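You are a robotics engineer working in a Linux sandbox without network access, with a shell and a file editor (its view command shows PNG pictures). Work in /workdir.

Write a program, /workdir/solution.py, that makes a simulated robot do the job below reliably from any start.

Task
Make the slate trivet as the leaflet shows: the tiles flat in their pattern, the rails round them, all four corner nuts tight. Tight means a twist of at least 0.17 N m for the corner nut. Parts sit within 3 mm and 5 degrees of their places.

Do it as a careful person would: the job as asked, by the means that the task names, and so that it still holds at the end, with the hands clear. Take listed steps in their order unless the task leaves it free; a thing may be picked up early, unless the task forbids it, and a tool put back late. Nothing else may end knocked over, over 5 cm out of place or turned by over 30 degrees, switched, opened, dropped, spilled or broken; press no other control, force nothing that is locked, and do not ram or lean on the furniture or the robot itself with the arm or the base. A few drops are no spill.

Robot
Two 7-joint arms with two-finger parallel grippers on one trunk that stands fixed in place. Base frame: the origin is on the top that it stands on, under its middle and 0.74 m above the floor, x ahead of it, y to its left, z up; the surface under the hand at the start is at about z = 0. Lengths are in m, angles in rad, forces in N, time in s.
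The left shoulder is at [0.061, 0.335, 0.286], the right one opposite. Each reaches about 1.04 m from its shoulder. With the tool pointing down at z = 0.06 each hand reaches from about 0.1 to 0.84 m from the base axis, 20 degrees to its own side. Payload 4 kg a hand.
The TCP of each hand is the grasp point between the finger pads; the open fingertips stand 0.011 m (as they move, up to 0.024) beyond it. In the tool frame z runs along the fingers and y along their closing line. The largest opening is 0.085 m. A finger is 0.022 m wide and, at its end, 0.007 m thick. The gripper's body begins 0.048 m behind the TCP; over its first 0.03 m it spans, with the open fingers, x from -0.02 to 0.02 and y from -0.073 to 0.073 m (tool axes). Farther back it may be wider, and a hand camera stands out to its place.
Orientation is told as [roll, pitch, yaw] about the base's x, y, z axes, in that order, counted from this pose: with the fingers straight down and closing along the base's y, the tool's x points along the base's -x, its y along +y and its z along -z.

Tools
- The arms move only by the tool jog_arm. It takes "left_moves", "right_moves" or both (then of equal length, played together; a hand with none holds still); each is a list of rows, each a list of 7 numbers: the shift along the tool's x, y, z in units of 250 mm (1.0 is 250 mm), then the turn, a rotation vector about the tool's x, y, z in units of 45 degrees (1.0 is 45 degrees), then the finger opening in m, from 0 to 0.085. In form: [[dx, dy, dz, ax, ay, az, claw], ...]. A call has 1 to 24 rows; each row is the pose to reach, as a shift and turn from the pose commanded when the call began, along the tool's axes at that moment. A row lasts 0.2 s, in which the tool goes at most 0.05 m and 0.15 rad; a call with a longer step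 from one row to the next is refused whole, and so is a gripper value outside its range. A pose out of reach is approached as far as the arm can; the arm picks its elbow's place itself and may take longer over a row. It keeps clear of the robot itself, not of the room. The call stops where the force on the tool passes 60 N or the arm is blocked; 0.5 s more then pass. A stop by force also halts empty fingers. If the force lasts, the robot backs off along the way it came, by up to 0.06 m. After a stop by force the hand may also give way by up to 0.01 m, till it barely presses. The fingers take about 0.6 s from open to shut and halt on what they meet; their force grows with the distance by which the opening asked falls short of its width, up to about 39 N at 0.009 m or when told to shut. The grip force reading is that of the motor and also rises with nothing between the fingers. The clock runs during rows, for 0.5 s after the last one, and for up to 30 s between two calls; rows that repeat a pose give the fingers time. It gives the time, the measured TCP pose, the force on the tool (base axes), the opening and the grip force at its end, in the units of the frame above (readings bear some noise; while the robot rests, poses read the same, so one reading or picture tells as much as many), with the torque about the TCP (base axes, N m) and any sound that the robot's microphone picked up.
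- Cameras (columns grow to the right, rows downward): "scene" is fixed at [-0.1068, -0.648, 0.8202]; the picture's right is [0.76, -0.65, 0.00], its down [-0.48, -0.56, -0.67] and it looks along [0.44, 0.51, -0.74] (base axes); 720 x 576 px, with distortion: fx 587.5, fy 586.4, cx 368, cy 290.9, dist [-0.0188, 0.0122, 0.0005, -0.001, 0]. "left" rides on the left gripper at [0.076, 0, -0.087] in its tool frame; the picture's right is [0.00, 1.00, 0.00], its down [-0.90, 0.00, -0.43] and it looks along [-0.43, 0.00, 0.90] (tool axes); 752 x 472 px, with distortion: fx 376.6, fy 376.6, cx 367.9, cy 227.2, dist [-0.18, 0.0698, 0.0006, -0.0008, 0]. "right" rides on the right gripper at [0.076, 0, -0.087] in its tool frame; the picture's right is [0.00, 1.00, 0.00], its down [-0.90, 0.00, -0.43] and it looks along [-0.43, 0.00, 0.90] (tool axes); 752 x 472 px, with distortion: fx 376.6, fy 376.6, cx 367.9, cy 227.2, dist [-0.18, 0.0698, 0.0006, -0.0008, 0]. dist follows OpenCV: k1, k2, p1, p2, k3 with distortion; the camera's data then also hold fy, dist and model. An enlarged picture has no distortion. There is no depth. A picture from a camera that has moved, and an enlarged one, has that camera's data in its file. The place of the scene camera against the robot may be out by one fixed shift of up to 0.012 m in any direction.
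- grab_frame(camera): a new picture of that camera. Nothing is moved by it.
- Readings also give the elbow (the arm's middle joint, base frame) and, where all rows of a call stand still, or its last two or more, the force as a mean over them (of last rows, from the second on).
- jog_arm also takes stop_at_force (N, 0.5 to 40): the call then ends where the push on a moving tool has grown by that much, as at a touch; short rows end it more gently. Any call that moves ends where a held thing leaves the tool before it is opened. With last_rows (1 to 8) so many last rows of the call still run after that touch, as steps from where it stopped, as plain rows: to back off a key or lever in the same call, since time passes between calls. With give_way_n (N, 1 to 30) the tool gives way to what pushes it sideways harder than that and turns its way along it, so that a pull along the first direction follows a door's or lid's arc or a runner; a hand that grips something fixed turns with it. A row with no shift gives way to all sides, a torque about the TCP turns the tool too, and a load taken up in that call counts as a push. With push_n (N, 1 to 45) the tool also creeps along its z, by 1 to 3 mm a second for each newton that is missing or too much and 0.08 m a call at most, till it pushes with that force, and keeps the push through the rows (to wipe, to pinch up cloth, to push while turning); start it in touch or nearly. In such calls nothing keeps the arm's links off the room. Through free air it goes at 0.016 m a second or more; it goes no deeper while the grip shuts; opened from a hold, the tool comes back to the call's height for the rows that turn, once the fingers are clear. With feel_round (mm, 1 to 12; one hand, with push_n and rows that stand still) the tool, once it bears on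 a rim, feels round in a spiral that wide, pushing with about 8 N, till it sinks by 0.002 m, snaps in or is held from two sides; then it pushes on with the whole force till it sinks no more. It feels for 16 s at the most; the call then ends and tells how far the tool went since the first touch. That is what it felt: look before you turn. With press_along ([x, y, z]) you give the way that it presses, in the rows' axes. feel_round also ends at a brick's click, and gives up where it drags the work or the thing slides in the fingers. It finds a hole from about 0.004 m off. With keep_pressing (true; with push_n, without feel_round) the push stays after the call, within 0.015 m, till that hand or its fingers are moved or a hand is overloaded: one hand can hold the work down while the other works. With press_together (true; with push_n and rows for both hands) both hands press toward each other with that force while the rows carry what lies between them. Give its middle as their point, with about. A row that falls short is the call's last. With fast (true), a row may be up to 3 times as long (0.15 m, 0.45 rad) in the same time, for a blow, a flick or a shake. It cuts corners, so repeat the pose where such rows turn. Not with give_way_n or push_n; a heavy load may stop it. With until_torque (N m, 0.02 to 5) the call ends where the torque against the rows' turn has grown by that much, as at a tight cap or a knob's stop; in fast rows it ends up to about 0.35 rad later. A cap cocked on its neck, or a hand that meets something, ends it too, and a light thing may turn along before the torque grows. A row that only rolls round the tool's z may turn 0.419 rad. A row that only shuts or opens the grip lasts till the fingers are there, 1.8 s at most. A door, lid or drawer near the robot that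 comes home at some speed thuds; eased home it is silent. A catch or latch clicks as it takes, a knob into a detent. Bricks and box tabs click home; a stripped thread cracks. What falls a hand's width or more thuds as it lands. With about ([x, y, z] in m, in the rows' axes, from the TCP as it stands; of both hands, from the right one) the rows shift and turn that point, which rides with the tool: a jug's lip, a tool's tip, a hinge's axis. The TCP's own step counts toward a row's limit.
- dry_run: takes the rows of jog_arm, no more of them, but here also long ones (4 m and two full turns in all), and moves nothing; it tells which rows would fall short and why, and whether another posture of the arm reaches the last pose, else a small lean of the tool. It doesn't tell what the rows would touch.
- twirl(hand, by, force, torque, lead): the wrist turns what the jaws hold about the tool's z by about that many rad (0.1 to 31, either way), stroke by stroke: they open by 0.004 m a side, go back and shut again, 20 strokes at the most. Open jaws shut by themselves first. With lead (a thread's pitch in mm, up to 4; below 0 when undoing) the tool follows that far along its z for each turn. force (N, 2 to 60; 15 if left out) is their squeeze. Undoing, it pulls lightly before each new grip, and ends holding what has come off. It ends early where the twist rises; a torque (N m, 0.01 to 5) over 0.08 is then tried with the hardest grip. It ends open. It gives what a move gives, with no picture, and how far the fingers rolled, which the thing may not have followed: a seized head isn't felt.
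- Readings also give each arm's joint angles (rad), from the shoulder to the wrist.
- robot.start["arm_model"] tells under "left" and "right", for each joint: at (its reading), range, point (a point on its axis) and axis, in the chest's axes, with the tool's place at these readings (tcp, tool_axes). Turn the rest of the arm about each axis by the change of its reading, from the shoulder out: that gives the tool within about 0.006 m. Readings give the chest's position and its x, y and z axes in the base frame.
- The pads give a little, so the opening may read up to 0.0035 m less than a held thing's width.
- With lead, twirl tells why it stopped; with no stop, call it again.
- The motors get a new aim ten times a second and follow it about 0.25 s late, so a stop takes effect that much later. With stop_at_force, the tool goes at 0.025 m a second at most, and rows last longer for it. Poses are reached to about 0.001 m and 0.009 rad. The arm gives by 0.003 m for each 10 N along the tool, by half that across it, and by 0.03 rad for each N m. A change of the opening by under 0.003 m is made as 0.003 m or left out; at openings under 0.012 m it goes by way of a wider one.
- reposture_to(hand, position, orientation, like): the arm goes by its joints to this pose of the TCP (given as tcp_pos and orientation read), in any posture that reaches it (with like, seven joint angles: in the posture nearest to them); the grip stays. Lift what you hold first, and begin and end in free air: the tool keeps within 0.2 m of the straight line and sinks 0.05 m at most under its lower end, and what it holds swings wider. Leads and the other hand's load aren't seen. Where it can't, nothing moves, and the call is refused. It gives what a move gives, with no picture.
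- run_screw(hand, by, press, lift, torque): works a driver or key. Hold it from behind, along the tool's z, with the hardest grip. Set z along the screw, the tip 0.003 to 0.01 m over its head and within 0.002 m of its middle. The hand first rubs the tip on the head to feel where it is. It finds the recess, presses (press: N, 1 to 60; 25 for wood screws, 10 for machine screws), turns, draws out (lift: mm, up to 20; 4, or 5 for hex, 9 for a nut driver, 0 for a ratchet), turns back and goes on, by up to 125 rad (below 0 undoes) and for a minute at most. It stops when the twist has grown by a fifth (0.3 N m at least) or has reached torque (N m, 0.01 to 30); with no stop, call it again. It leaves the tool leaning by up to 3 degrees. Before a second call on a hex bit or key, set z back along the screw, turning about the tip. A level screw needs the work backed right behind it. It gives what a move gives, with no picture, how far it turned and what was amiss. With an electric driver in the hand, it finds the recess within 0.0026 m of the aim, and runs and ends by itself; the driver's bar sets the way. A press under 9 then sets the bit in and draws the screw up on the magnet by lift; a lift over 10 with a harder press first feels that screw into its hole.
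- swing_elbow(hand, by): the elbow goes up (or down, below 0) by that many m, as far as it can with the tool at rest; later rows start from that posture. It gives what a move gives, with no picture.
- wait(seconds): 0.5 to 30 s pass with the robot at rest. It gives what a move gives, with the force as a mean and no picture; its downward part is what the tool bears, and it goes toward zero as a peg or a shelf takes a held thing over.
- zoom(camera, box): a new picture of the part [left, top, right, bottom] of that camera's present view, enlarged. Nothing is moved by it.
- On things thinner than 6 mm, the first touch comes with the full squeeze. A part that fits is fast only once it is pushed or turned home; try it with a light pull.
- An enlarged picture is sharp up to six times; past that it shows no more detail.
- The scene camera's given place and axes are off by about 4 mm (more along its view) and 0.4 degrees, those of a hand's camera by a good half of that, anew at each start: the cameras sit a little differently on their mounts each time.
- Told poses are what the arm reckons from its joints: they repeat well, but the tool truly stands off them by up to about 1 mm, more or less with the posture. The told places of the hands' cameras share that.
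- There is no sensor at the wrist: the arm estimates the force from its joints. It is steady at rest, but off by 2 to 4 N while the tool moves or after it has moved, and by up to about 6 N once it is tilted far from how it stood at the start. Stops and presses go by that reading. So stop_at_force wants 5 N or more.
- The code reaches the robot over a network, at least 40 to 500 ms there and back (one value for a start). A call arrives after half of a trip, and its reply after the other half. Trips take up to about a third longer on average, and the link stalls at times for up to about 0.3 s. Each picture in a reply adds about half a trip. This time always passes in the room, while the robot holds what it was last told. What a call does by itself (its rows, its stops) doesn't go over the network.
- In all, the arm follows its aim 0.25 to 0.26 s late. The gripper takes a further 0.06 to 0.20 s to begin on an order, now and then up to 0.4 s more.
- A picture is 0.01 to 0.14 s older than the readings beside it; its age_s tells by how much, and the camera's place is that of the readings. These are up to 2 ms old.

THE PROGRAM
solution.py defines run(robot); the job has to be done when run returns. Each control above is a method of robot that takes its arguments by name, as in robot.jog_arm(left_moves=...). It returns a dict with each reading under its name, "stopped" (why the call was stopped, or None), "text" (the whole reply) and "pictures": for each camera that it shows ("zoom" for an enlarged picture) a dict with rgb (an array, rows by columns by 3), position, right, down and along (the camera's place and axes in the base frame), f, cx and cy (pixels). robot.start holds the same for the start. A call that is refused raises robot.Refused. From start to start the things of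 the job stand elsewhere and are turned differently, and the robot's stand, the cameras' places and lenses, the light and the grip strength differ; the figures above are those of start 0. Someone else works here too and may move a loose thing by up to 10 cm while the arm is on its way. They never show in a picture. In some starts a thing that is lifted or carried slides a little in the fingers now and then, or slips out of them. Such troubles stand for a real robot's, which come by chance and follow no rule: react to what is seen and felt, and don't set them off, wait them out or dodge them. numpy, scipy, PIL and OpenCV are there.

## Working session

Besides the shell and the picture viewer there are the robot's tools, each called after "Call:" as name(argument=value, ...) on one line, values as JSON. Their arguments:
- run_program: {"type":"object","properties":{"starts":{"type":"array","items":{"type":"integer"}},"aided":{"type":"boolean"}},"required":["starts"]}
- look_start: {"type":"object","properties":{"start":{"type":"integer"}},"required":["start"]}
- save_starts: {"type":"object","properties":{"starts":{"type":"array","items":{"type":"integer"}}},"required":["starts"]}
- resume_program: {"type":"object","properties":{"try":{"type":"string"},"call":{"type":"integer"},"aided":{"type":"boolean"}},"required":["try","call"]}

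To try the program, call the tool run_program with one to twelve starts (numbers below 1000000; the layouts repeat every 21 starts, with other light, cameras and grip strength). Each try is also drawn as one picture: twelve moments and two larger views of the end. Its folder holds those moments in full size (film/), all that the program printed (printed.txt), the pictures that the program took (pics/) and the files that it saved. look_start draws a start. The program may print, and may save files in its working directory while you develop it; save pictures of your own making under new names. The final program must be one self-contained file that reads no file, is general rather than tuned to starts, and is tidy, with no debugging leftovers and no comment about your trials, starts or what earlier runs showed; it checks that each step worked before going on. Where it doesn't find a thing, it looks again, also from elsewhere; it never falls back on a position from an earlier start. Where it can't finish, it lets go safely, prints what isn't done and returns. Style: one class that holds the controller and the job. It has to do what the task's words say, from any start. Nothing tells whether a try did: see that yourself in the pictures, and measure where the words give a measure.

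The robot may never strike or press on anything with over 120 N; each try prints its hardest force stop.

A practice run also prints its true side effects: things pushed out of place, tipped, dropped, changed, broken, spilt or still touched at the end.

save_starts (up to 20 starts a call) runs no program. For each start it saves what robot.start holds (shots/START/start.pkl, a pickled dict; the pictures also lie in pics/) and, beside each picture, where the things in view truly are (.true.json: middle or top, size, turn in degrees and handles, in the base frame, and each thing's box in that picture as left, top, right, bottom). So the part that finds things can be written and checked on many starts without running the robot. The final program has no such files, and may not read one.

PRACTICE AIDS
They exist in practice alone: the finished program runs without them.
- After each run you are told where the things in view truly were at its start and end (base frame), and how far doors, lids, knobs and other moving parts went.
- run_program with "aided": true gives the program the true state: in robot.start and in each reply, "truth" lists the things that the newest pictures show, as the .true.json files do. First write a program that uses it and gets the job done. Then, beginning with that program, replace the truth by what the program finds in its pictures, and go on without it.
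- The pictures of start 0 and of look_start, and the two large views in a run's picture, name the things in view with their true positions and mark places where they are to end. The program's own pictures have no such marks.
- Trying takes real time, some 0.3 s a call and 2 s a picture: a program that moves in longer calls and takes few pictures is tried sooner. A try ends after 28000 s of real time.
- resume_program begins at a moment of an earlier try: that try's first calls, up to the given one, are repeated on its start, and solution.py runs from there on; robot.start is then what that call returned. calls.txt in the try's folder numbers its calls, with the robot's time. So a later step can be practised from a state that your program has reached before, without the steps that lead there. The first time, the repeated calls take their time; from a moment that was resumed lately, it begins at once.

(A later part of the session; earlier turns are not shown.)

```bash
cd /workdir && sed -n 480,880p src/e_job.py
```

```text
    def find_room(self):
        """Find the board, the leaflet and the wall."""
        pictures = self.robot.start["pictures"]
        views = [self.view_of(pictures[arm.hand], arm) for arm in self.arms] + [self.view_of(pictures["scene"])]
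        for attempt in range(4):
            for view in views:
                block_balls(view, self.stand)
            self.board = find_board(views)
            self.leaflet = None if self.board is None else find_leaflet(views, self.board)
            if self.leaflet is not None:
                break
            if attempt == 3:
                raise RuntimeError("the board and its leaflet can't be found")
            for arm in self.arms:
                self.move(arm, raised(self.tool(arm), 0.02) @ pose(yaw=0.7 * np.sign(self.station(arm)[ROLL])))
                views.append(self.look(arm))
        for view in views:
            block_out(view, placed(LEAFLET, self.leaflet).corners, 4)
        self.wall = find_wall(views, self.leaflet)
        if self.wall is None:
            self.wall = self.leaflet @ pose(y=STAND_DEPTH)
        self.furniture = furniture(self.leaflet, self.wall, self.shoulders)
        self.table_points += list(carry(self.board, BOARD.body.corners)[:, :2])

    def calibrate(self, arm):
        """Find how a hand's camera truly sits, from the lines on the board seen from several sides."""
        tools = np.array([[pose(*self.board[:2, 3], z, yaw) @ pose(x=0.15 * z) @ TOOL_DOWN for z in (0.1, 0.17)]
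                          for yaw in np.arange(0, TURN, TURN / 24)])
        costs, rolls = self.effort(arm, tools, WIDE_OPEN).max(1), stations_of(arm, tools[:, 0])[:, ROLL]
        order = [k for k in np.argsort(-rolls * np.sign(self.station(arm)[ROLL])) if costs[k] < costs.min() + 3]
        if not order:
            raise RuntimeError(f"the {arm.hand} hand can't get over the board")
        seen = []
        for count, k in enumerate(np.linspace(0, len(order) - 1, 4).round().astype(int)):
            self.travel(arm, tools[order[k], 1 - count % 2], WIDE_OPEN)
            view = self.look(arm)
            result = fit(view, BOARD, levelled(self.board, BOARD_HEIGHT), (0.005, 0.005, 0.003, 0.01, 0.01, 0.02))
            self.board_in_doubt = result.share < 0.5
            if self.board_in_doubt:
                raise RuntimeError("the board isn't where it was")
            result.good &= result.edges[:, 13] == LINE
            seen.append((view, result))
        spread, start = np.r_[np.repeat([0.003, 0.004], 3), 0.01, 0.01, 0.05], levelled(self.board, BOARD_HEIGHT)

        def misfit(change):
            for view, _ in seen:
                view.frame = camera_and_tool(arm, view.told)[0] @ screw(change[:6])
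            board = start @ pose(change[6], change[7], 0, change[8])
            return np.concatenate([misses(view, result, board) for view, result in seen] + [change / spread])

        solution = least_squares(misfit, np.zeros(9), x_scale=spread, loss="soft_l1")
        if np.percentile(np.abs(misfit(solution.x)), 90) > 1.0:
            raise RuntimeError(f"the views of the {arm.hand} camera disagree")
        arm.mount, self.board = screw(solution.x[:6]), start @ pose(*solution.x[6:8], 0, solution.x[8])
        for view, _ in seen:
            self.notice(view, self.board[:2, 3], 0.3)
        return [view for view, _ in seen]

    def overlook(self, height):
        """Take a hand to where its camera sees all of the board."""
        arm = next((arm for arm in self.arms if arm.load), None)
        tools = np.array([pose(*self.board[:2, 3], height, heading(self.board) + yaw) @ pose(x=0.02) @ TOOL_DOWN
                          for yaw in np.add.outer((-np.pi / 2, np.pi / 2), np.linspace(-3, 3, 7) * height).ravel()])
        arm, index = self.easiest([arm] if arm else self.arms, tools[None], WIDE_OPEN, 3)
        self.travel(arm, tools[index], None if arm.load else WIDE_OPEN)
        return arm

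    def find_board_again(self):
        """Look for the board round where it was, from well above."""
        arm = self.overlook(0.24)
        view = self.look(arm)
        plan = chart(view, BOARD_HEIGHT, self.board[:2, 3], 0.32, 0.004)
        evidence = np.where(plan.seen, 1 - likeness("table", plan.tones), 0.5)
        guesses = [raised(guess, BOARD_HEIGHT) for guess in best_places(plan, evidence, BOARD, np.pi, 0.014, 0.25)[:3]]
        guesses = [nearest_turn("long rail", guess, self.board) for guess in guesses] + [levelled(self.board, BOARD_HEIGHT)]
        self.locate_board(view, self.load_solids(arm), guesses)

    # ------------------------------------------------------------ planning

    def easiest(self, arms, tools, opening, whim=0.0):
        """The arm, and the index along the stack's second axis, for which all tool poses along its first are easiest.

        After setbacks the choice is less strict, so that what has failed isn't just repeated.
        """
        whim += min(15, 2 * self.setbacks)
        costs = np.array([self.effort(arm, tools, opening).max(0) + self.approach_cost(arm, tools[0]) for arm in arms])
        if not np.isfinite(costs.min()):
            raise RuntimeError("no hand can get there")
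        k, index = np.unravel_index((costs + whim * self.dice.random(costs.shape)).argmin(), costs.shape)
        return arms[k], index

    def handling(self, arm, name, frames, ways):
        """The effort of holding a part at each of these poses in each way and turn, and the tool's poses."""
        tools = np.array(frames)[:, None, None] @ ways
        return self.effort(arm, np.stack([tools, drawn_back(tools, LOOK_HEIGHT)]), KINDS[name].width + 0.016).max(0), tools

    def finger_room(self, part, grip):
        """How far each finger can stand off a part on the way down to it; 0 if they don't fit."""
        others, tool, width = self.clutter(part) + [TABLE], part.frame @ grip, KINDS[part.name].width
        return next((room for room in (0.008, 0.005, 0.003) if gaps(
            finger_solids(tool, width + 2 * room) + finger_solids(tool, width), others)[0] > 0.0018), 0)

    def landing(self, seat, grip):
        """Where, in board axes, to set a part down for a seat; None if there is no room.

        A tile lands where the fingers have room, and from where it can be slid to its seat.
        """
        if not seat.name.endswith("tile"):
            return seat.frame
        others = [placed(solid, inverse(self.board)) for solid in self.clutter()]
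        tile = body(seat.name, raised(seat.frame, 0.002))
        solids, best = [tile] + finger_solids(seat.frame @ grip, KINDS[seat.name].width + 0.007), np.zeros(3)
        for reach, step in ((0.052, 0.002), (0.002, 0.0002)):
            shifts = best + level_grid(reach, step)
            shifts = shifts[outside(prism(BOARD.outline, -1, 1), seat.frame[:3, 3] + shifts) < -0.018]
            room = gaps(solids, others, shifts)
            shifts, room = shifts[room > -0.0008], room[room > -0.0008]
            free = free_ways(tile, others, shifts) if len(shifts) else []
            if not np.any(free):
                return None
            choice = np.argmax(np.minimum(room, 0.0025) - 0.015 * np.linalg.norm(shifts, axis=1) - ~free)
            best = shifts[choice]
        return pose(*best) @ seat.frame if room[choice] > 0.0003 else None

    def free_places(self, name, turns=8, off_board=0.0):
        """Poses in which a part can be put on the table, at least this far from the board."""
        points = self.dice.uniform((0.1, -0.7, 0), (0.8, 0.7, 0), (500, 3))
        points = points[(Delaunay(self.table_points).find_simplex(points[:, :2]) >= 0)
                        & (outside(placed(BOARD.body, self.board), points) > off_board)]
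        others, frames = self.clutter() + self.furniture[:2], []
        for yaw in self.dice.uniform(0, TURN, turns):
            free = points[gaps([body(name, pose(yaw=yaw))], others, points) > 0.03]
            frames += [pose(*point, yaw) for point in self.dice.permutation(free)[:10]]
        frames = [frame for frame in frames if self.clearance(load_balls(name, inverse(frame))) > 0.03]
        if not frames:
            raise RuntimeError("there is no free place on the table")
        return np.array(frames)

    def turning_sites(self, arm):
        """Places on the table where a hand can lean far enough both ways to turn a nut over, the easiest first."""
        sites = self.free_places("nut", 40, 0.15)
        tools = sites @ np.array([[pose(z=0.025) @ tilted(TURNING_TILT - turn)] for turn in np.linspace(0, np.pi / 2, 4)])
        costs = self.effort(arm, tools, NUT_WIDTH + 0.01).max(0) + self.approach_cost(arm, tools[2])
        return list(sites[np.argsort(costs)[:np.isfinite(costs).sum()]])

    def targets(self, arm, name, seats):
        """Where an arm would take a part: to these seats, or, if it is a nut that has fallen over, to a site for turning it."""
        return [self.board @ seat.frame for seat in seats] if name in PART_NAMES else self.turning_sites(arm)[:1]

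    def spots(self, name, seats):
        """Free places on the table, each with the effort of taking a part on from there."""
        frames, ways = self.free_places(name), ways_to_hold(name, KINDS[name].tilt)
        onward = np.full(len(frames), np.inf)
        for arm in self.arms:
            if targets := self.targets(arm, name, seats):
                taking = self.handling(arm, name, frames, ways)[0].min(2)
                giving = self.handling(arm, name, targets, ways)[0].min((0, 2))
                onward = np.minimum(onward, (taking + giving).min(1))
        return frames, onward

    def plan_pick(self, parts, seats, by_way_of_table=False):
        """The arm, part and grip with which a part gets most easily to a seat, or to a free place; None if none does."""
        name, options = parts[0].name, []
        ways = ways_to_hold(name, max(TILTS) if by_way_of_table else KINDS[name].tilt)
        if any(askew(part.frame) or (name.endswith("rail") and self.on_board(part)) for part in parts):
            ways = raised(ways, 0.003)
        spots, onward = self.spots(name, seats) if by_way_of_table else ([], [0])
        for arm in self.arms:
            targets = spots if by_way_of_table else self.targets(arm, name, seats)
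            taking, starts = self.handling(arm, name, [part.frame for part in parts], ways)
            if len(targets) and np.isfinite(taking).any():
                giving, ends = self.handling(arm, name, targets, ways)
                between = way_length(stations_of(arm, starts)[:, None, :, :, None], stations_of(arm, ends)[:, :, None])
                costs = ((taking + self.approach_cost(arm, starts))[:, None, :, :, None] + between
                         + (giving + np.reshape(onward, (-1, 1, 1)))[:, :, None])
                options += [(costs[index], arm, index) for index in zip(*np.nonzero(np.isfinite(costs)))]
        rooms, landings, plans = {}, {}, []
        for cost, arm, (part, target, way, first, second) in sorted(options, key=lambda option: option[0]):
            if plans and cost > min(plan.cost for plan in plans):
                break
            if (part, way, first) not in rooms:
                rooms[part, way, first] = self.finger_room(parts[part], ways[way, first])
            if rooms[part, way, first] and (target, way, second) not in landings:
                landings[target, way, second] = by_way_of_table or self.landing(seats[target], ways[way, second]) is not None
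            if rooms[part, way, first] and landings[target, way, second]:
                plans.append(Item(cost=cost + 800 * (0.008 - rooms[part, way, first]), arm=arm, part=parts[part],
                                  grip=ways[way, first], relay=by_way_of_table))
        return min(plans, key=lambda plan: plan.cost, default=None)

    def better_place(self, part, seats):
        """The shift that makes a part easier to take: away from what crowds it, and into easy reach."""
        shifts, others, name = level_grid(0.12, 0.008), self.clutter(part) + self.furniture[:2], part.name
        shifts = shifts[free_ways(body(name, raised(part.frame, 0.002)), others, shifts) & (np.abs(shifts).max(1) > 0.01)]
        places = part.frame[:3, 3] + shifts
        if self.on_board(part):
            usable = outside(prism(BOARD.outline, -1, 1), carry(inverse(self.board), places)) < -0.018
        else:
            usable = Delaunay([*self.table_points, *circle(*part.frame[:2, 3], 0.03, 6)]).find_simplex(places[:, :2]) >= 0
        if not usable.any():
            raise RuntimeError(f"the {name} is hemmed in")
        chosen = self.dice.permutation(np.flatnonzero(usable))[:80]
        shifts, places, ways = shifts[chosen], places[chosen], ways_to_hold(name, 0.5)
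        crowding = np.mean([(0.008 - gaps(finger_solids(part.frame @ grip, KINDS[name].width), others, shifts)).clip(0)
                            for grip in ways_to_hold(name, 0).reshape(-1, 4, 4)], 0)
        awkward = np.min([self.handling(arm, name, [pose(*shift) @ part.frame for shift in shifts], ways)[0]
                          for arm in self.arms], (0, 2, 3))
        spots, onward = self.spots(name, seats)
        remote = cdist(places, spots[onward <= onward.min() + 5, :3, 3]).min(1)
        cost = 10 * crowding + np.where(awkward < 25, 0.004 * awkward, 0.1 + remote) + 0.1 * np.linalg.norm(shifts, axis=1)
        for shift in shifts[np.argsort(cost)[:20]]:
            with suppress(RuntimeError):
                self.plan_touch(part, shift)
                return shift
        raise RuntimeError(f"the {name} can be neither taken nor slid")

    def plan_touch(self, part, shift, touches=None):
        """The arm, its pose for dragging a part by the top, and its pose for looking at the part, both in part axes."""
        sort, yaws = KINDS[part.name], heading(self.tool(self.active)) + np.arange(0, TURN, TURN / 24)
        points = np.array([[pose(*carry(part.frame, (x, y, sort.shape.top)), yaw)]
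                           for x, y in touches or sort.touches for yaw in yaws])
        for cramped in (False, True):
            tilts = (0, 0.12, -0.12, 0.3, -0.3, 0.5, -0.5, 0.7, -0.7, 0.85, 1.0, 1.15) if cramped else (0, 0.3, -0.4, 0.6)
            tips = np.array([tilted(tilt) @ pose(FINGER_HALF * np.sign(tilt), 0, -tip_length(DRAG_OPENING)) for tilt in tilts])
            tools = (points @ tips).reshape(-1, 4, 4)
            lookouts = drawn_back(tools, LOOK_HEIGHT) if cramped else (points @ pose(0.035, 0, 0.04) @ tips).reshape(-1, 4, 4)
            options = np.array([tools, lookouts, pose(*shift / 2) @ tools, pose(*shift) @ tools, pose(*shift) @ lookouts])
            with suppress(RuntimeError):
                arm, index = self.easiest(self.arms, options, DRAG_OPENING)
                return arm, *(inverse(part.frame) @ options[:2, index])
        raise RuntimeError(f"no hand can touch the {part.name}")

    # ------------------------------------------------------------ handling parts

    def find_near(self, arm, part, guesses=()):
        """Look at a loose part from close by, and at what lies round it; tells whether it is where it was."""
        view, before = self.look(arm), part.frame
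        if self.on_board(part):
            self.locate_board(view, [body(part.name, part.frame)])
            guesses = [part.frame @ inverse(before) @ guess for guess in guesses]
        else:
            self.notice(view, before[:2, 3], 0.12)
        if not any(part is other for other in self.loose):
            return False
        if not self.spot(view, part, guesses):
            self.forget(part)
            self.lost = part
            raise RuntimeError(f"the {part.name} isn't where it was")
        return np.abs(shortfall(part.frame, before) / np.repeat([0.012, 0.15], 3)).max() < 1

    def pick(self, plan):
        arm, part, width = plan.arm, plan.part, KINDS[plan.part.name].width
        part.reaches += 1
        self.travel(arm, part.frame @ drawn_back(plan.grip, LOOK_HEIGHT), width + 0.03)
        room = self.find_near(arm, part) and self.finger_room(part, plan.grip)
        if room:
            self.grasp(arm, part, plan.grip, room, 0.022)
            arm.load.relay = plan.relay

    def grasp(self, arm, part, grip, room, hover):
        """Come down on a part from this high, each finger standing this far off it, and take hold of it."""
        width, goal = KINDS[part.name].width, part.frame @ grip
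        arm.claw = opening = min(WIDE_OPEN, width + 2 * room)
        self.clear_path(arm, self.line(arm.aim, goal))
        self.settle(arm, part.frame @ raised(grip, hover), room / 4, [(0, width / 2, 0), (0, -width / 2, 0)])
        if self.lower(arm, goal[2, 3], line=part.frame[:3, 2]) and self.tool(arm)[2, 3] > goal[2, 3] + 0.003:
            raise RuntimeError(f"the fingers met something on the way down to the {part.name}")
        grip = grip @ pose(*(inverse(goal) @ self.tool(arm))[:3, 3] * (1, 0, 1))
        self.set_claw(arm, 0)
        if not -0.004 < self.read(arm, "opening") - width < 0.0025:
            if self.read(arm, "opening") < width / 3:
                self.dismiss(part)
            self.set_claw(arm, opening)
            raise RuntimeError(f"the fingers did not close on the {part.name} as they should")
        arm.load = Item(name=part.name, grip=grip, relay=False, tries=0)
        self.table_points.append(part.frame[:2, 3])
        self.forget(part)

    def load_solids(self, arm):
        return [body(arm.load.name, self.tool(arm) @ inverse(arm.load.grip))] if arm.load else []

    def match_load(self, arm, view, name):
        """Fit a kind of part to what a hand holds, which may have slid; the result's pose is that of the tool."""
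        tool, model, spin = self.tool(arm), joined([(KINDS[name].shape, inverse(arm.load.grip))]), float(KINDS[name].period > 0)
        snug = (0.0015, 0.0006, 0.001, 0.002, 0.006, 0.005 * spin)
        results = [fit(view, model, tool, snug)]
        # A rail matches along its sides wherever it has slid to.
        if results[0].share < 0.88 or name.endswith("rail"):
            for reach, slid in [(0.006, 0), (0.012, 0)] + [(0.003, 0.006 * k) for k in range(-4, 5)]:
                rough = fit(view, model, tool @ pose(x=slid), (reach, 0.0007, 0.7 * reach, 0.004, 15 * reach, 0.01 * spin))
                results.append(fit(view, model, rough.frame, snug))
        for result in results:
            result.name, result.slid = name, np.linalg.norm((result.frame - tool)[:3, 3])
        return max(results, key=lambda result: (result.support - 0.35) * result.seen - 100 * result.slid)

    def check_load(self, arm, view):
        """Measure how a held part sits in the fingers, and whether a nut is the right way up."""
        load = arm.load
        results = [self.match_load(arm, view, name) for name in (FLAT_LIES if load.name in FLAT_LIES else [load.name])]
        best = max(results, key=lambda result: result.support - 20 * result.slid)
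        if best.share < 0.6:
            raise RuntimeError(f"it can't be seen how the {load.name} sits in the fingers")
        load.name, load.grip = best.name, load.grip @ inverse(best.frame) @ self.tool(arm)

    def let_go(self, arm, frame):
        self.loose.append(loose_part(arm.load.name, frame))
        arm.load = None
        self.set_claw(arm, self.read(arm, "opening") + 0.007)
        return self.loose[-1]

    def release(self, arm, frame, guesses=()):
        """Let go of a part, lift the hand and look where the part has come to lie."""
        part = self.let_go(arm, frame)
        self.lift(arm, LOOK_HEIGHT)
        self.find_near(arm, part, guesses)

    def deliver(self, arm, due):
        """Take a held part to a seat if it is due and that can be done, or else to a free place on the table."""
        load, seats = arm.load, self.free_seats(arm.load.name)
        load.tries += 1
        ways = like_turns(load.name)[None] @ load.grip
        due = due and load.tries <= 4
        if due and load.name not in PART_NAMES:
            if sites := self.turning_sites(arm):
                return self.turn_upright(arm, sites[0])
        elif due and not load.relay:
            costs, tools = self.handling(arm, load.name, [self.board @ seat.frame for seat in seats], ways)
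            costs = (costs + self.approach_cost(arm, tools))[:, 0]
            for index in np.argsort(costs, axis=None)[:np.isfinite(costs).sum()]:
                seat, turn = np.unravel_index(index, costs.shape)
                target = self.landing(seats[seat], ways[0, turn])
                if target is not None:
                    load.grip = ways[0, turn]
                    return self.lay(arm, seats[seat], target)
        frames, onward = self.spots(load.name, seats)
        costs, tools = self.handling(arm, load.name, frames, ways)
        costs = (costs + self.approach_cost(arm, tools))[:, 0] + np.minimum(onward, 100)[:, None]
        if not np.isfinite(costs.min()):
            raise RuntimeError(f"there is no place to put the {load.name} down")
        spot, turn = np.unravel_index(costs.argmin(), costs.shape)
        load.grip = ways[0, turn]
        self.take_to_table(arm, frames[spot])
        return self.release(arm, frames[spot])

    def take_to_table(self, arm, frame):
        self.travel(arm, raised(frame @ arm.load.grip, LOOK_HEIGHT))
        view = self.look(arm)
        if arm.load.name == "upturned nut":
            with suppress(RuntimeError):
                self.check_load(arm, view)
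        self.notice(view, frame[:2, 3], 0.15)
        if gaps([body(arm.load.name, frame)], self.clutter())[0] < 0.02:
            raise RuntimeError("the place on the table isn't free")
        self.set_down(arm, frame)

    def set_down(self, arm, frame):
        goal = frame @ arm.load.grip
        self.move(arm, raised(goal, 0.03))
        if not self.lower(arm, goal[2, 3] - 0.009, 7):
            raise RuntimeError("the table isn't felt where it should be")

    def turn_upright(self, arm, site):
        """Set a nut upright by quarter turns; for each the fingers, leaning far over, take it anew from the table."""
        arm.load.grip = pose(yaw=-heading(arm.load.grip @ TOOL_DOWN)) @ arm.load.grip
        self.take_to_table(arm, site)
        while arm.load.name != "nut":
            part = self.let_go(arm, levelled(self.tool(arm) @ inverse(arm.load.grip), 0))
            turned, before, after = quarter_turn(part.name)
            self.lift(arm, 0.006)
            self.grasp(arm, part, before, 0.004, 0.006)
            arm.load.name, arm.load.grip = turned, after @ inverse(before) @ arm.load.grip
            self.lift(arm, 0.03)
            self.set_down(arm, part.frame)
        self.release(arm, levelled(self.tool(arm) @ inverse(arm.load.grip), 0))

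    def lay(self, arm, seat, target):
        """Set a held part down on the board."""
        load, sort, tile = arm.load, KINDS[seat.name], seat.name.endswith("tile")
        if seat.name == "short rail" and seat.failures > 1:
            seat.failures = 0
            for other in self.laid_at_end(seat, "black tile", "grey tile"):
                self.reopen(other)
            raise RuntimeError("the end tiles may be in the short rail's way")
        self.travel(arm, raised(self.board @ target, TRAVEL_HEIGHT + 0.002 - BOARD_HEIGHT - target[2, 3]) @ load.grip)
        view = self.look(arm)
        self.check_load(arm, view)
        if load.name != seat.name:
            raise RuntimeError("the nut in the fingers is upside down")
        self.locate_board(view, self.load_solids(arm))
        target = self.landing(seat, load.grip)
        if target is None:
            raise RuntimeError(f"there is no room to set the {seat.name} down")
        dither = self.dice.normal(size=3) * (0.0005, 0.0005, 0.003) * (load.tries > 1)
        goal = self.board @ target @ pose(dither[0], dither[1], 0, dither[2]) @ load.grip
        clear = (RAIL_HEIGHT if tile else STUD_HEIGHT) + 0.005 - target[2, 3]
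        points = load_balls(seat.name, load.grip)[:, :3]
        self.settle(arm, raised(goal, clear), 0.0005 if sort.period else 0.00035, points if sort.period else [points.mean(0)])
        self.lower(arm, goal[2, 3] + sort.release - 0.002 * (seat.name == "nut"), 8 if sort.period else 6)
        if not tile and self.tool(arm)[2, 3] - goal[2, 3] - sort.release > 0.003:
            self.jog(arm, [[0, 0, 0, 0, 0, 0, arm.claw]] * 2, push_n=8, feel_round=2)
        short = self.tool(arm)[2, 3] - goal[2, 3] - sort.release
        if short > 0.003:
```

```bash
cd /workdir && sed -n 880,1265p src/e_job.py
```

```text
        if short > 0.003:
            self.move(arm, raised(goal, clear))
            seat.failures, self.inspected = seat.failures + 1, False
            raise RuntimeError(f"the {seat.name} stopped {1000 * short:.0f} mm above its place")
        self.release(arm, self.board @ target, [] if tile else [raised(self.board @ target, sort.release)])

    def laid_at_end(self, seat, *names):
        """The laid parts of these kinds at the same end of the board as a seat."""
        return [other for other in self.laid_parts() if other.name in names and other.frame[0, 3] * seat.frame[0, 3] > 0]

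    def reopen(self, seat):
        """Count a laid part as loose again."""
        self.loose.append(loose_part(seat.name, self.board @ seat.laid))
        seat.laid, seat.done = None, False
        return self.loose[-1]

    def look_closely(self, part):
        try:
            arm, _, lookout = self.plan_touch(part, np.zeros(3))
        except RuntimeError:
            self.dismiss(part)
            raise
        self.travel(arm, part.frame @ lookout, DRAG_OPENING)
        return self.find_near(arm, part)

    def shove(self, arm, path, goal):
        """Go along a level path against a light load, and make up for what the arm yields."""
        self.play(arm, path)
        for _ in range(2):
            missing = shortfall(self.tool(arm), goal)[:2]
            if np.hypot(*missing) > 0.0006:
                self.move(arm, pose(*missing) @ arm.aim)

    def feel_top(self, arm, touch, force):
        """Come down on a part with the fingertips: how much higher its top is than that pose expects."""
        self.travel(arm, raised(touch, 0.01), DRAG_OPENING)
        return self.tool(arm)[2, 3] - touch[2, 3] if self.lower(arm, touch[2, 3] - 0.008 - force / 3000, force) else -np.inf

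    def rub(self, arm, depth, shifts):
        """Press the fingertips on what they touch, move them by each of these shifts in turn, and lift them."""
        path = [pose(*shift) @ raised(arm.aim, -depth) for shift in np.repeat([np.zeros(3), *shifts], 2, 0)]
        self.play(arm, path + [raised(path[-1], depth + 0.01)])

    def press_home(self, part, seat):
        """Feel whether a rail has gone all the way down its studs; if not, press on its middle and rock it."""
        home = levelled(part.frame, BOARD_HEIGHT)
        arm, touch, lookout = self.plan_touch(loose_part(part.name, home), np.zeros(3), [(0, 0)])
        along, outward = 0.0025 * home[:3, 0], 0.002 * unit(self.board[:3, :3] @ seat.frame[:3, 3])
        height = self.feel_top(arm, home @ touch, 12)
        for depth in (0.006, 0.009, 0.012, 0.012):
            if height > 0.0015:
                self.rub(arm, depth, [along, -along, outward])
                height = self.feel_top(arm, home @ touch, 12)
        if part.name == "long rail":
            # The short rails need the room that the play on the studs gives.
            self.rub(arm, 0.003, [outward])
        stuck = height > 0.0015
        part.frame, part.pressed = self.board @ levelled(inverse(self.board) @ part.frame, height if stuck else 0), True
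        seat.failures += stuck
        self.play(arm, [raised(arm.aim, 0.02)] + self.line(raised(arm.aim, 0.02), part.frame @ lookout))
        self.find_near(arm, part)

    def drag(self, part, shift):
        """Slide a part by pressing the fingertips on its top."""
        arm, touch, lookout = self.plan_touch(part, shift)
        part.slides += 1
        height = self.feel_top(arm, part.frame @ touch, 6)
        if abs(height) > 0.004:
            self.lift(arm, 0.04)
            if height < 0:
                self.dismiss(part)
            self.find_near(arm, part)
            raise RuntimeError(f"the top of the {part.name} isn't felt where it should be")
        start = raised(arm.aim, -PRESS_DEPTH)
        path = [start] + self.line(start, pose(*shift) @ start, 0.008)
        self.clear_path(arm, path)
        self.shove(arm, path, pose(*shift) @ self.tool(arm))
        before, part.frame = part.frame, pose(*shift) @ part.frame
        above = raised(arm.aim, 0.025)
        self.play(arm, [above] + self.line(above, part.frame @ lookout))
        self.find_near(arm, part, [pose(*share * shift) @ before for share in (0.75, 0.5, 0.25, 0)])

    def topple(self, part):
        """Push a tile that stands on its side over with the fingertips, by choice toward where it has room."""
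        model, shifts = KINDS[part.name].shape, np.outer((0.05, -0.05), part.frame[:3, 0])
        room = gaps([body(part.name, raised(part.frame, 0.002))], self.clutter(part) + self.furniture[:2], 0.8 * shifts)
        way = np.argmax(room.clip(-0.01, 0.01) + self.dice.normal(size=2) * 0.002 * self.setbacks)
        level = raised(part.frame, self.dice.uniform(0.5, 0.6) * model.body.top - model.top)
        arm, touch, _ = self.plan_touch(loose_part(part.name, level), shifts[way], [((-0.036, 0.036)[way], 0)])
        self.travel(arm, raised(level @ touch, 0.04), DRAG_OPENING)
        if self.lower(arm, (level @ touch)[2, 3]):
            self.lift(arm, 0.004)
        path = self.line(arm.aim, pose(*shifts[way]) @ arm.aim, 0.005)
        self.clear_path(arm, path)
        self.forget(part)
        self.lost, self.setbacks = part, self.setbacks + 1
        self.play(arm, path, stop_at_force=8)
        self.lift(arm, 0.05)

    def push_home(self, part, seat):
        """Push an end tile in by its outer side, with both fingers, so that it comes to lie square."""
        outward = self.board @ pose(yaw=np.pi * (seat.frame[0, 3] < 0))
        corners = carry(inverse(outward) @ part.frame, END.body.corners)
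        x, y = np.abs(seat.frame[0, 3]), seat.frame[1, 3] * np.sign(seat.frame[0, 3])
        first = pose(corners[:, 0].max() + FINGER_HALF + 0.004, corners[:, 1].mean(), 0.004)
        last = pose(x + END_HALF_X + FINGER_HALF - 0.0003 * min(part.slides + 1, 4), y + 0.0007 * (y > 0), 0.004)
        tips = TOOL_DOWN @ pose(z=-tip_length(PUSH_OPENING))
        options = np.array([[outward @ place @ tips for place in (first @ turn, last @ turn, pose(x, y, 0.06) @ turn @ pose(0.035))]
                            for turn in (pose(), pose(yaw=np.pi))]).swapaxes(0, 1)
        arm, index = self.easiest(self.arms, options, PUSH_OPENING)
        start, goal, lookout = options[:, index]
        part.slides += 1
        self.travel(arm, raised(start, RAIL_HEIGHT + 0.002), PUSH_OPENING)
        if self.lower(arm, start[2, 3]) and self.tool(arm)[2, 3] > start[2, 3] + 0.003:
            raise RuntimeError(f"the fingers met something on the way down beside the {part.name}")
        self.shove(arm, self.line(arm.aim, goal, 0.005), goal)
        before, part.frame = part.frame, nearest_turn(part.name, self.board @ seat.frame, part.frame)
        clear = pose(*0.004 * outward[:2, 0]) @ arm.aim
        self.play(arm, [clear, raised(clear, 0.03)] + self.line(raised(clear, 0.03), lookout))
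        self.find_near(arm, part, [before])

    def misplacement(self, part, seat):
        """The shifts and turns, in board axes, that a part lacks to its seat."""
        return shortfall(nearest_turn(part.name, inverse(self.board) @ part.frame, seat.frame), seat.frame)

    def needs_squaring(self, part, seat):
        """Whether an end tile has to be pushed home, which can be done till the short rail is laid."""
        if KINDS[part.name] is not END_KIND or self.laid_at_end(seat, "short rail") or part.slides > 4:
            return False
        jut = np.abs(carry(inverse(self.board) @ part.frame, END.body.corners)[:, 0]).max() - FIELD_X
        return not part.slides or jut > 0.00015 * part.slides - 0.0006 or abs(self.misplacement(part, seat)[5]) > 0.04

    def accept(self, part, seat, within):
        """Count a part as laid if it is this near to its seat; tells whether it is."""
        missing, local = self.misplacement(part, seat), nearest_turn(part.name, inverse(self.board) @ part.frame, seat.frame)
        if np.hypot(*missing[:2]) > within or abs(missing[5]) > 0.06 or self.needs_squaring(part, seat):
            return False
        seat.laid, seat.done = levelled(local, seat.frame[2, 3]), part.name != "nut"
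        if not part.name.endswith("tile"):
            seat.laid[:2, 3] = seat.frame[:2, 3] - missing[:2].clip(-STUD_PLAY, STUD_PLAY)
        self.inspected, self.detours = False, 0
        self.forget(part)
        return True

    def bring_to_seat(self, part, seat):
        """Count a part as laid, or slide or press it toward its seat; tells whether any of that could be done."""
        missing, tile = self.misplacement(part, seat), part.name.endswith("tile")
        distance, height = np.hypot(*missing[:2]), -missing[2]
        if part.name != seat.name:
            return False
        if part.name.endswith("rail") and not part.pressed and distance < 0.004 and height < 0.01:
            self.press_home(part, seat)
            return True
        if (height > (0.004 if tile else 0.0015 + THREAD_LENGTH * (part.name == "nut")) or askew(part.frame)
                or abs(missing[5]) > (0.1 if KINDS[part.name] is END_KIND else 0.06)):
            return False
        # A rail that has been felt to lie flat on the board so near its seat is on both its studs.
        if self.accept(part, seat, min(0.0009 + 0.0003 * part.slides, 0.0019) if tile else 0.004 if part.pressed else 0.0025):
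            self.say(f"{part.name} laid, {1000 * distance:.1f} mm and {np.degrees(abs(missing[5])):.1f} degrees off")
            return True
        shift = (self.board[:3, :3] @ missing[:3]) * (1, 1, 0)
        course = body(part.name, raised(self.board @ seat.frame, 0.002))
        if not tile or part.slides > 7 or distance > 0.07:
            return False
        if distance > 0.004 and not free_ways(course, self.clutter(part), -0.85 * shift[None])[0]:
            return False
        if self.needs_squaring(part, seat) and abs(missing[1]) < 0.002 + 0.3 * abs(missing[0]):
            self.push_home(part, seat)
        else:
            self.drag(part, shift)
        return True

    def inspect(self):
        """Look at the whole assembly from above; tiles that don't seem to be on their seats have to be seen to again."""
        view = self.look(self.overlook(0.14))
        self.locate_board(view)
        for seat in self.laid_parts():
            if seat.name.endswith("tile") and seat.rounds < 3:
                if self.laid_at_end(seat, "short rail"):
                    seat.frame = seat.place
                part = self.reopen(seat)
                part.slides = 3
                if not (self.spot(view, part) and self.accept(part, seat, 0.002)):
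                    self.say(f"the {seat.name} needs a closer look")
                    seat.rounds, part.distance = seat.rounds + 1, np.inf
        self.inspected = True

    def stroke_range(self, seat):
        """The arm, and the rolls between which it can turn a nut without coming near anything."""
        options, middle = [], (self.board @ seat.frame)[:3, 3] + (0, 0, NUT_COLLAR + tip_length(NUT_WIDTH))
        for arm in self.arms:
            stations = np.tile(stations_of(arm, pose(*middle) @ TOOL_DOWN), (27, 1))
            stations[:, ROLL] = np.linspace(-2.6, 2.6, 27)
            tools = tools_at(arm, stations)
            costs = self.effort(arm, np.stack([tools, raised(tools, 0.04)]), 0.036).max(0)
            for low, high in itertools.combinations(range(27), 2):
                if 4 <= high - low <= 20:
                    cost = costs[low:high + 1].max() + 150 / (high - low) + 5 * (arm is not self.active)
                    options.append((cost, arm, stations[high], 0.2 * (high - low)))
        cost, arm, station, span = min(options, key=lambda option: option[0])
        if not np.isfinite(cost):
            raise RuntimeError("no hand can turn this nut")
        return arm, station, span

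    def nut_height(self, arm, seat):
        """Look at a nut on its stud: where the stud is, and how far the nut stands above the rail."""
        view = self.look(arm)
        self.locate_board(view, [body("nut", raised(self.board @ seat.frame, rise)) for rise in (0, THREAD_LENGTH)])
        results = [fit(view, NUT, raised(self.board @ seat.frame, rise), (0.0003, 0.0003, 0.002, 0, 0, 0))
                   for rise in (0, 0.003, 0.006, -NUT_COLLAR)]
        best = max(results, key=lambda result: result.share)
        if best.share < 0.5:
            seat.laid, self.lost = None, Item(name="nut", frame=self.board @ seat.frame)
            raise RuntimeError("the nut isn't on its stud")
        return best.frame[:3, 3], (inverse(self.board @ seat.frame) @ best.frame)[2, 3]

    def stroke(self, arm, start, span):
        """The turns along a stroke from a station, and the balls that the arm then covers."""
        turns = np.linspace(0, span, 21)
        return turns, self.sweep(arm, [tools_at(arm, start) @ pose(yaw=turn) for turn in turns])

    def twirl(self, arm, start, span, torque):
        """Turn a nut by one stroke from a station; tells how far that could go and whether the twist rose to this torque."""
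        self.play(arm, tools_at(arm, np.vstack([leg(arm, self.station(arm), start), start])))
        turns, balls = self.stroke(arm, start, span)
        by = turns[np.logical_and.accumulate(self.clearance(balls, self.balls(self.other(arm))) > -0.004)].max(initial=0)
        if by < 0.6:
            arm.mishaps.append(start)
            raise RuntimeError(f"the {arm.hand} arm has no room to turn the nut")
        stopped = self.call("twirl", hand=arm.hand, by=float(by), torque=torque, force=40, lead=1000 * THREAD_PITCH)["stopped"]
        self.reckon(arm)
        if self.read(arm, "opening") < NUT_WIDTH:
            raise RuntimeError("the fingers lost the nut")
        return by, "torque asked" in str(stopped)

    def tighten(self, seat):
        """Run a nut down its stud, then tighten it by torque."""
        arm, start, span = self.stroke_range(seat)
        tool = tools_at(arm, start)
        self.travel(arm, raised(tool, 0.04), NUT_WIDTH + 0.011)
        self.make_way(self.other(arm), self.stroke(arm, start, span)[1].reshape(-1, 4))
        tool[:2, 3] = self.nut_height(arm, seat)[0][:2]
        self.settle(arm, raised(tool, 0.02), 0.0005, [(0, 0, 0.02)])
        if self.lower(arm, tool[2, 3]) and self.tool(arm)[2, 3] > tool[2, 3] + 0.003:
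            raise RuntimeError("the fingers met something on the way down to the nut")
        start, left, felt = stations_of(arm, tool), 1.5 * THREAD_LENGTH / THREAD_PITCH * TURN, False
        while left > 0 and not felt:
            by, snug = self.twirl(arm, start, span, SNUG_TORQUE)
            left -= by
            # A weak grip slips before the firm torque is reached; the snug one then confirms that the nut stands.
            felt = snug and any(self.twirl(arm, start, 0.8, torque)[1] for torque in (FIRM_TORQUE, SNUG_TORQUE))
        self.lift(arm, 0.04)
        height = self.nut_height(arm, seat)[1]
        if not felt and height < -NUT_COLLAR / 2:
            self.reopen(seat).name, seat.rounds = "upturned nut", 0
            raise RuntimeError("the nut spins freely: it is upside down on its stud")
        seat.rounds += 1
        seat.done = (felt or seat.rounds > 1) and height < THREAD_LENGTH / 2
        if not seat.done:
            raise RuntimeError(f"the nut isn't tight yet ({1000 * height:.1f} mm above the rail)")
        self.say("nut tight" if felt else "nut as tight as the hardest grip gets it")

    # ------------------------------------------------------------ the job

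    def advance(self):
        """Do the next thing that the leaflet asks for."""
        seats = next(filter(None, ([seat for seat in step if not seat.done] for step in self.steps)), [])
        name = seats[0].name if seats else None
        if self.board_in_doubt:
            return self.find_board_again()
        for arm in self.arms:
            if arm.load:
                return self.deliver(arm, family(arm.load.name) == name)
        if self.lost:
            lost, self.lost = self.lost, None
            return self.survey([lost.name], self.odds_round(lost.frame, 0.15), 4, 0.2)
        for seat in seats:
            if seat.laid is not None:
                return self.tighten(seat)
        parts = list(filter(self.on_board, self.known(name)))
        if (name in ("short rail", None) or any(seat.failures > 1 for seat in seats)) and not parts and not self.inspected:
            return self.inspect()
        for part in parts:
            if part.distance == np.inf:
                return self.look_closely(part)
        for part, seat in sorted(itertools.product(parts, seats), key=lambda pair: np.hypot(*self.misplacement(*pair)[:2])):
            if self.bring_to_seat(part, seat):
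                return None
        if not self.known(name):
            self.odds **= 0.7
            self.survey([name], self.odds, 10)
            if not self.known(name):
                raise RuntimeError(f"no {name} can be found")
        parts = parts or self.known(name)
        parts = [part for part in parts if part.name == parts[-1].name]
        if parts[0].name in STANDING:
            return self.look_closely(parts[0]) and self.topple(parts[0])
        plan, limit = self.plan_pick(parts, seats), 45 + 10 * self.detours
        if not plan or plan.cost > limit or plan.part.reaches > 3:
            self.detours += 1
            plan = min(filter(None, [plan, self.plan_pick(parts, seats, True)]), key=lambda plan: plan.cost, default=None)
        if plan and plan.part.reaches < 4 and plan.cost < limit:
            return self.pick(plan)
        part = plan.part if plan else parts[self.dice.integers(len(parts))]
        part.reaches, part.pressed = 0, False
        return self.look_closely(part) and self.drag(part, self.better_place(part, seats))

    def progress(self):
        """How many parts are done, and one more once all of them have been inspected."""
        done = [seat.done for seat in self.seats]
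        return sum(done) + (all(done) and self.inspected)

    def take_stock(self):
        """After a mishap: lift the hands clear, and open those that hold nothing."""
        self.call("wait", seconds=0.5)
        for arm in self.arms:
            if not arm.load and self.read(arm, "grip_force") > 5:
                self.set_claw(arm, self.read(arm, "opening") + 0.008)
            rise = TRAVEL_HEIGHT - lowest(self.balls(arm))
            if rise > 0.005:
                self.lift(arm, rise)
            self.straighten(arm, 0.55 if arm.load else 0.35)

    def persist(self, action, finished=lambda: True, most_setbacks=24):
        """Repeat an action till it has got somewhere, taking stock after each mishap."""
        self.setbacks, shaken = 0, False
        for _ in range(120):
            try:
                if shaken:
                    shaken = False
                    self.take_stock()
                action()
                if finished():
                    return
            except self.troubles as mishap:
                self.say(mishap)
                self.setbacks, shaken = self.setbacks + 1, True
                if self.setbacks > most_setbacks:
                    break
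        raise RuntimeError("too much has gone wrong with this step")

    def prepare(self):
        """Calibrate the cameras, make sure of the leaflet's place and find the parts."""
        views = {}

        def next_camera():
            if self.board_in_doubt:
                self.find_board_again()
            arm = next(arm for arm in self.arms if arm.hand not in views)
            views[arm.hand] = self.calibrate(arm)

        self.persist(next_camera, lambda: len(views) == len(self.arms))
        leaflet, support = fit_together(sum(views.values(), []), PAGE, self.leaflet, (0.005, 0.002, 0.004, 0.008, 0.02, 0.01),
                                        PAGE_MOUNTING)
        self.leaflet = leaflet if support > 40 else self.leaflet
        self.furniture = furniture(self.leaflet, self.wall, self.shoulders)
        self.odds = self.odds_round(self.board, 0.55)
        self.persist(lambda: self.survey(PART_NAMES, self.odds, 8))

    def finish(self):
        """Leave the hands empty and clear of the work."""
        self.take_stock()
        for arm in self.arms:
            if arm.load:
                self.deliver(arm, False)
            if lowest(self.balls(arm)) < 0.12:
                self.lift(arm, 0.07)

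    def work(self):
        try:
            self.find_room()
            self.prepare()
            while (reached := self.progress()) <= len(self.seats):
                self.persist(self.advance, lambda: self.progress() > reached)
        except self.troubles as reason:
            self.say(f"giving up: {reason}")
        try:
            self.finish()
        except self.troubles as reason:
            self.say(f"the hands could not be cleared: {reason}")
        undone = [seat.name for seat in self.seats if not seat.done]
        self.say(f"not done: {', '.join(undone)}" if undone else "the trivet is finished")


def run(robot):
    TrivetMaker(robot).work()
```

```bash
cd /workdir && cat tmp/fa.py; echo ------; cat tmp/pv.py; echo ------; cat tmp/t6.py; echo -----; ls -t tmp | head -30; sed -n 325,340p src/a_head.py; cat build.sh
```

```text
exec(open('/workdir/tmp/pv.py').read())
H=pickle.load(open('tmp/feat0.pkl','rb'))+pickle.load(open('tmp/feat1.pkl','rb'))
def white_old(o):
    ring=np.vstack([o['ring'][d][0][o['ring'][d][1]] for d in (0.014,0.024)])
    return np.array([np.percentile(lighting(ring),70),0,0]),ring
def white_new(o):
    ring=np.vstack([o['ring'][d][0][o['ring'][d][1]] for d in (0.014,0.024)])
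    level=np.percentile(lighting(ring),70)
    lit=ring[(np.abs(ring[:,1])<0.22)&(ring[:,0]>level-0.15)]
    return np.r_[level,np.median(np.vstack([lit,np.zeros((2,3))]),0)[1:]],ring
------
exec(open('/workdir/tmp/rp.py').read())
def pics(run):
    return [p for p in sorted(glob.glob(rundir(run)+'/pics/*.png'),key=lambda p:int(os.path.basename(p).split('_')[0])) if 'scene' not in p]
TINT={}
def pview(p,opening=WIDE_OPEN):
    d=json.load(open(p[:-4]+'.json'));d['rgb']=np.array(Image.open(p).convert('RGB'));v=make_view(d)
    v.tool=v.frame@inverse(MOUNT0);block_fingers(v,v.tool,opening);v.tint=table_tint(v);v.own=v.tint.copy()
    h=p.split('_')[-1][:-4];key=(os.path.dirname(p),h)
    if key not in TINT:
        TINT[key]=None;TINT[key]=pview(os.path.dirname(p)+f'/000_{h}.png').own
    if TINT[key] is not None: v.tint[1:]=TINT[key][1:]
    return v
def cam(p):
    d=json.load(open(p[:-4]+'.json'));d['rgb']=np.zeros((472,752,3));v=make_camera(d);v.tool=v.frame@inverse(MOUNT0);block_fingers(v,v.tool,WIDE_OPEN);return v
------
exec(open('/workdir/tmp/pv.py').read())
run,name,x,y,yaw=sys.argv[1],sys.argv[2],*map(float,sys.argv[3:6])
T=pose(x,y,0,np.radians(yaw))
if 'beige' in name: c=CORNER_MIDDLE-(CORNER_LEG-CORNER_CLIP)/2;T=T@pose(c,c)
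ims=[]
for p in pics(run):
    c=cam(p)
    if not in_sight(c,project(c,body(name,T).corners)).all() or unit(c.frame[:3,3]-T[:3,3])[2]<0.45: continue
    v=pview(p);model=KINDS[name].shape
    plan=chart(v,0.008,T[:2,3],0.12,0.002)
    pts=carry(T,np.c_[model.outline*0.5,np.full(len(model.outline),0.012)])
    n=plan.tones.shape[0]//2
    r=fit(v,model,T,(0.003,0.003,0.0005,0,0,0.08))
    found=find_parts(v,PART_NAMES,T[:2,3],0.12)
    print(os.path.basename(p),'h %.2f'%v.frame[2,3],'d %.2f'%np.linalg.norm(v.frame[:3,3]-T[:3,3]),'tint',v.tint.round(2),v.own[1:].round(2),'chart',plan.tones[n-3:n+3,n-3:n+3].mean((0,1)).round(2),'raw',(sample(v.tones,project(v,pts)[None])[0].mean(0)-v.tint).round(2),
      'share %.2f'%r.share,'col',np.round(colour_fit(v,name,r.frame),2),[q.name for q in found if np.linalg.norm(q.frame[:2,3]-T[:2,3])<0.03])
    u=project(v,T[:3,3]).astype(int);im=np.pad(v.rgb.astype(np.uint8),((100,100),(100,100),(0,0)))[u[1]:u[1]+200,u[0]:u[0]+200].copy()
    cv2.putText(im,os.path.basename(p)[:-4],(3,14),0,0.5,(255,0,255));ims.append(im)
sheet(ims[:40],8,sys.argv[6])
-----
t9.py
onb0.pkl
onb1.pkl
harvest2.py
a.png
ends.pkl
t8.py
t7.py
fa.py
feat1.pkl
feat0.pkl
feat.py
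harvest1.pkl
h1.txt
harvest0.pkl
h0.txt
harvest.py
o1.txt
b.png
o2.txt
t6.py
pv.py
solution_039.py
ph1.pkl
ph0.pkl
t5.py
t4.py
m0.txt
m1.txt
resume.txt
    "grey tile": END_KIND,
    "black tile": END_KIND,
    "nut": kind(NUT, 0.0, NUT_WIDTH, [(0, 0, 0)], tilt=0.0, release=THREAD_LENGTH),
    "upturned nut": kind(nut_shape(0), 0.0, NUT_WIDTH, [(0, 0, 0)], tilt=0.0),
    "tipped nut": kind(tipped_nut_shape(), TURN, NUT_WIDTH, [(0, 0, 0)], 0.004, 0.0),
}
# A nut that has fallen may lie in any of these ways, a quarter turn apart; each with the height of its head's middle.
NUT_LIES = {"upturned nut": NUT_HEAD / 2, "tipped nut": NUT_RADIUS, "nut": NUT_COLLAR + NUT_HEAD / 2}
# A tile that has fallen may stand on a side: for each kind, the sides of its outline that differ.
SIDES = {"orange tile": [0], "green tile": [0], "beige tile": [0, 2], "grey tile": [0, 1], "black tile": [0, 1]}
STANDING = {f"{name} on side {side}": kind(standing_shape(KINDS[name].shape, side), TURN, TILE_HEIGHT, [])
            for name, sides in SIDES.items() for side in sides}
KINDS.update(STANDING)


def family(name):
#!/bin/bash
# usage: build.sh [extra dev file]
cd /workdir
python - "$@" <<'P'
import glob,sys
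parts=[open(f).read().rstrip('\n') for f in sorted(glob.glob('src/[a-e]_*.py'))]+[open(f).read().rstrip('\n') for f in sys.argv[1:]]
open('solution.py','w').write('\n\n\n'.join(parts)+'\n')
P
python -c "import ast;ast.parse(open('solution.py').read())" && wc -l solution.py
```

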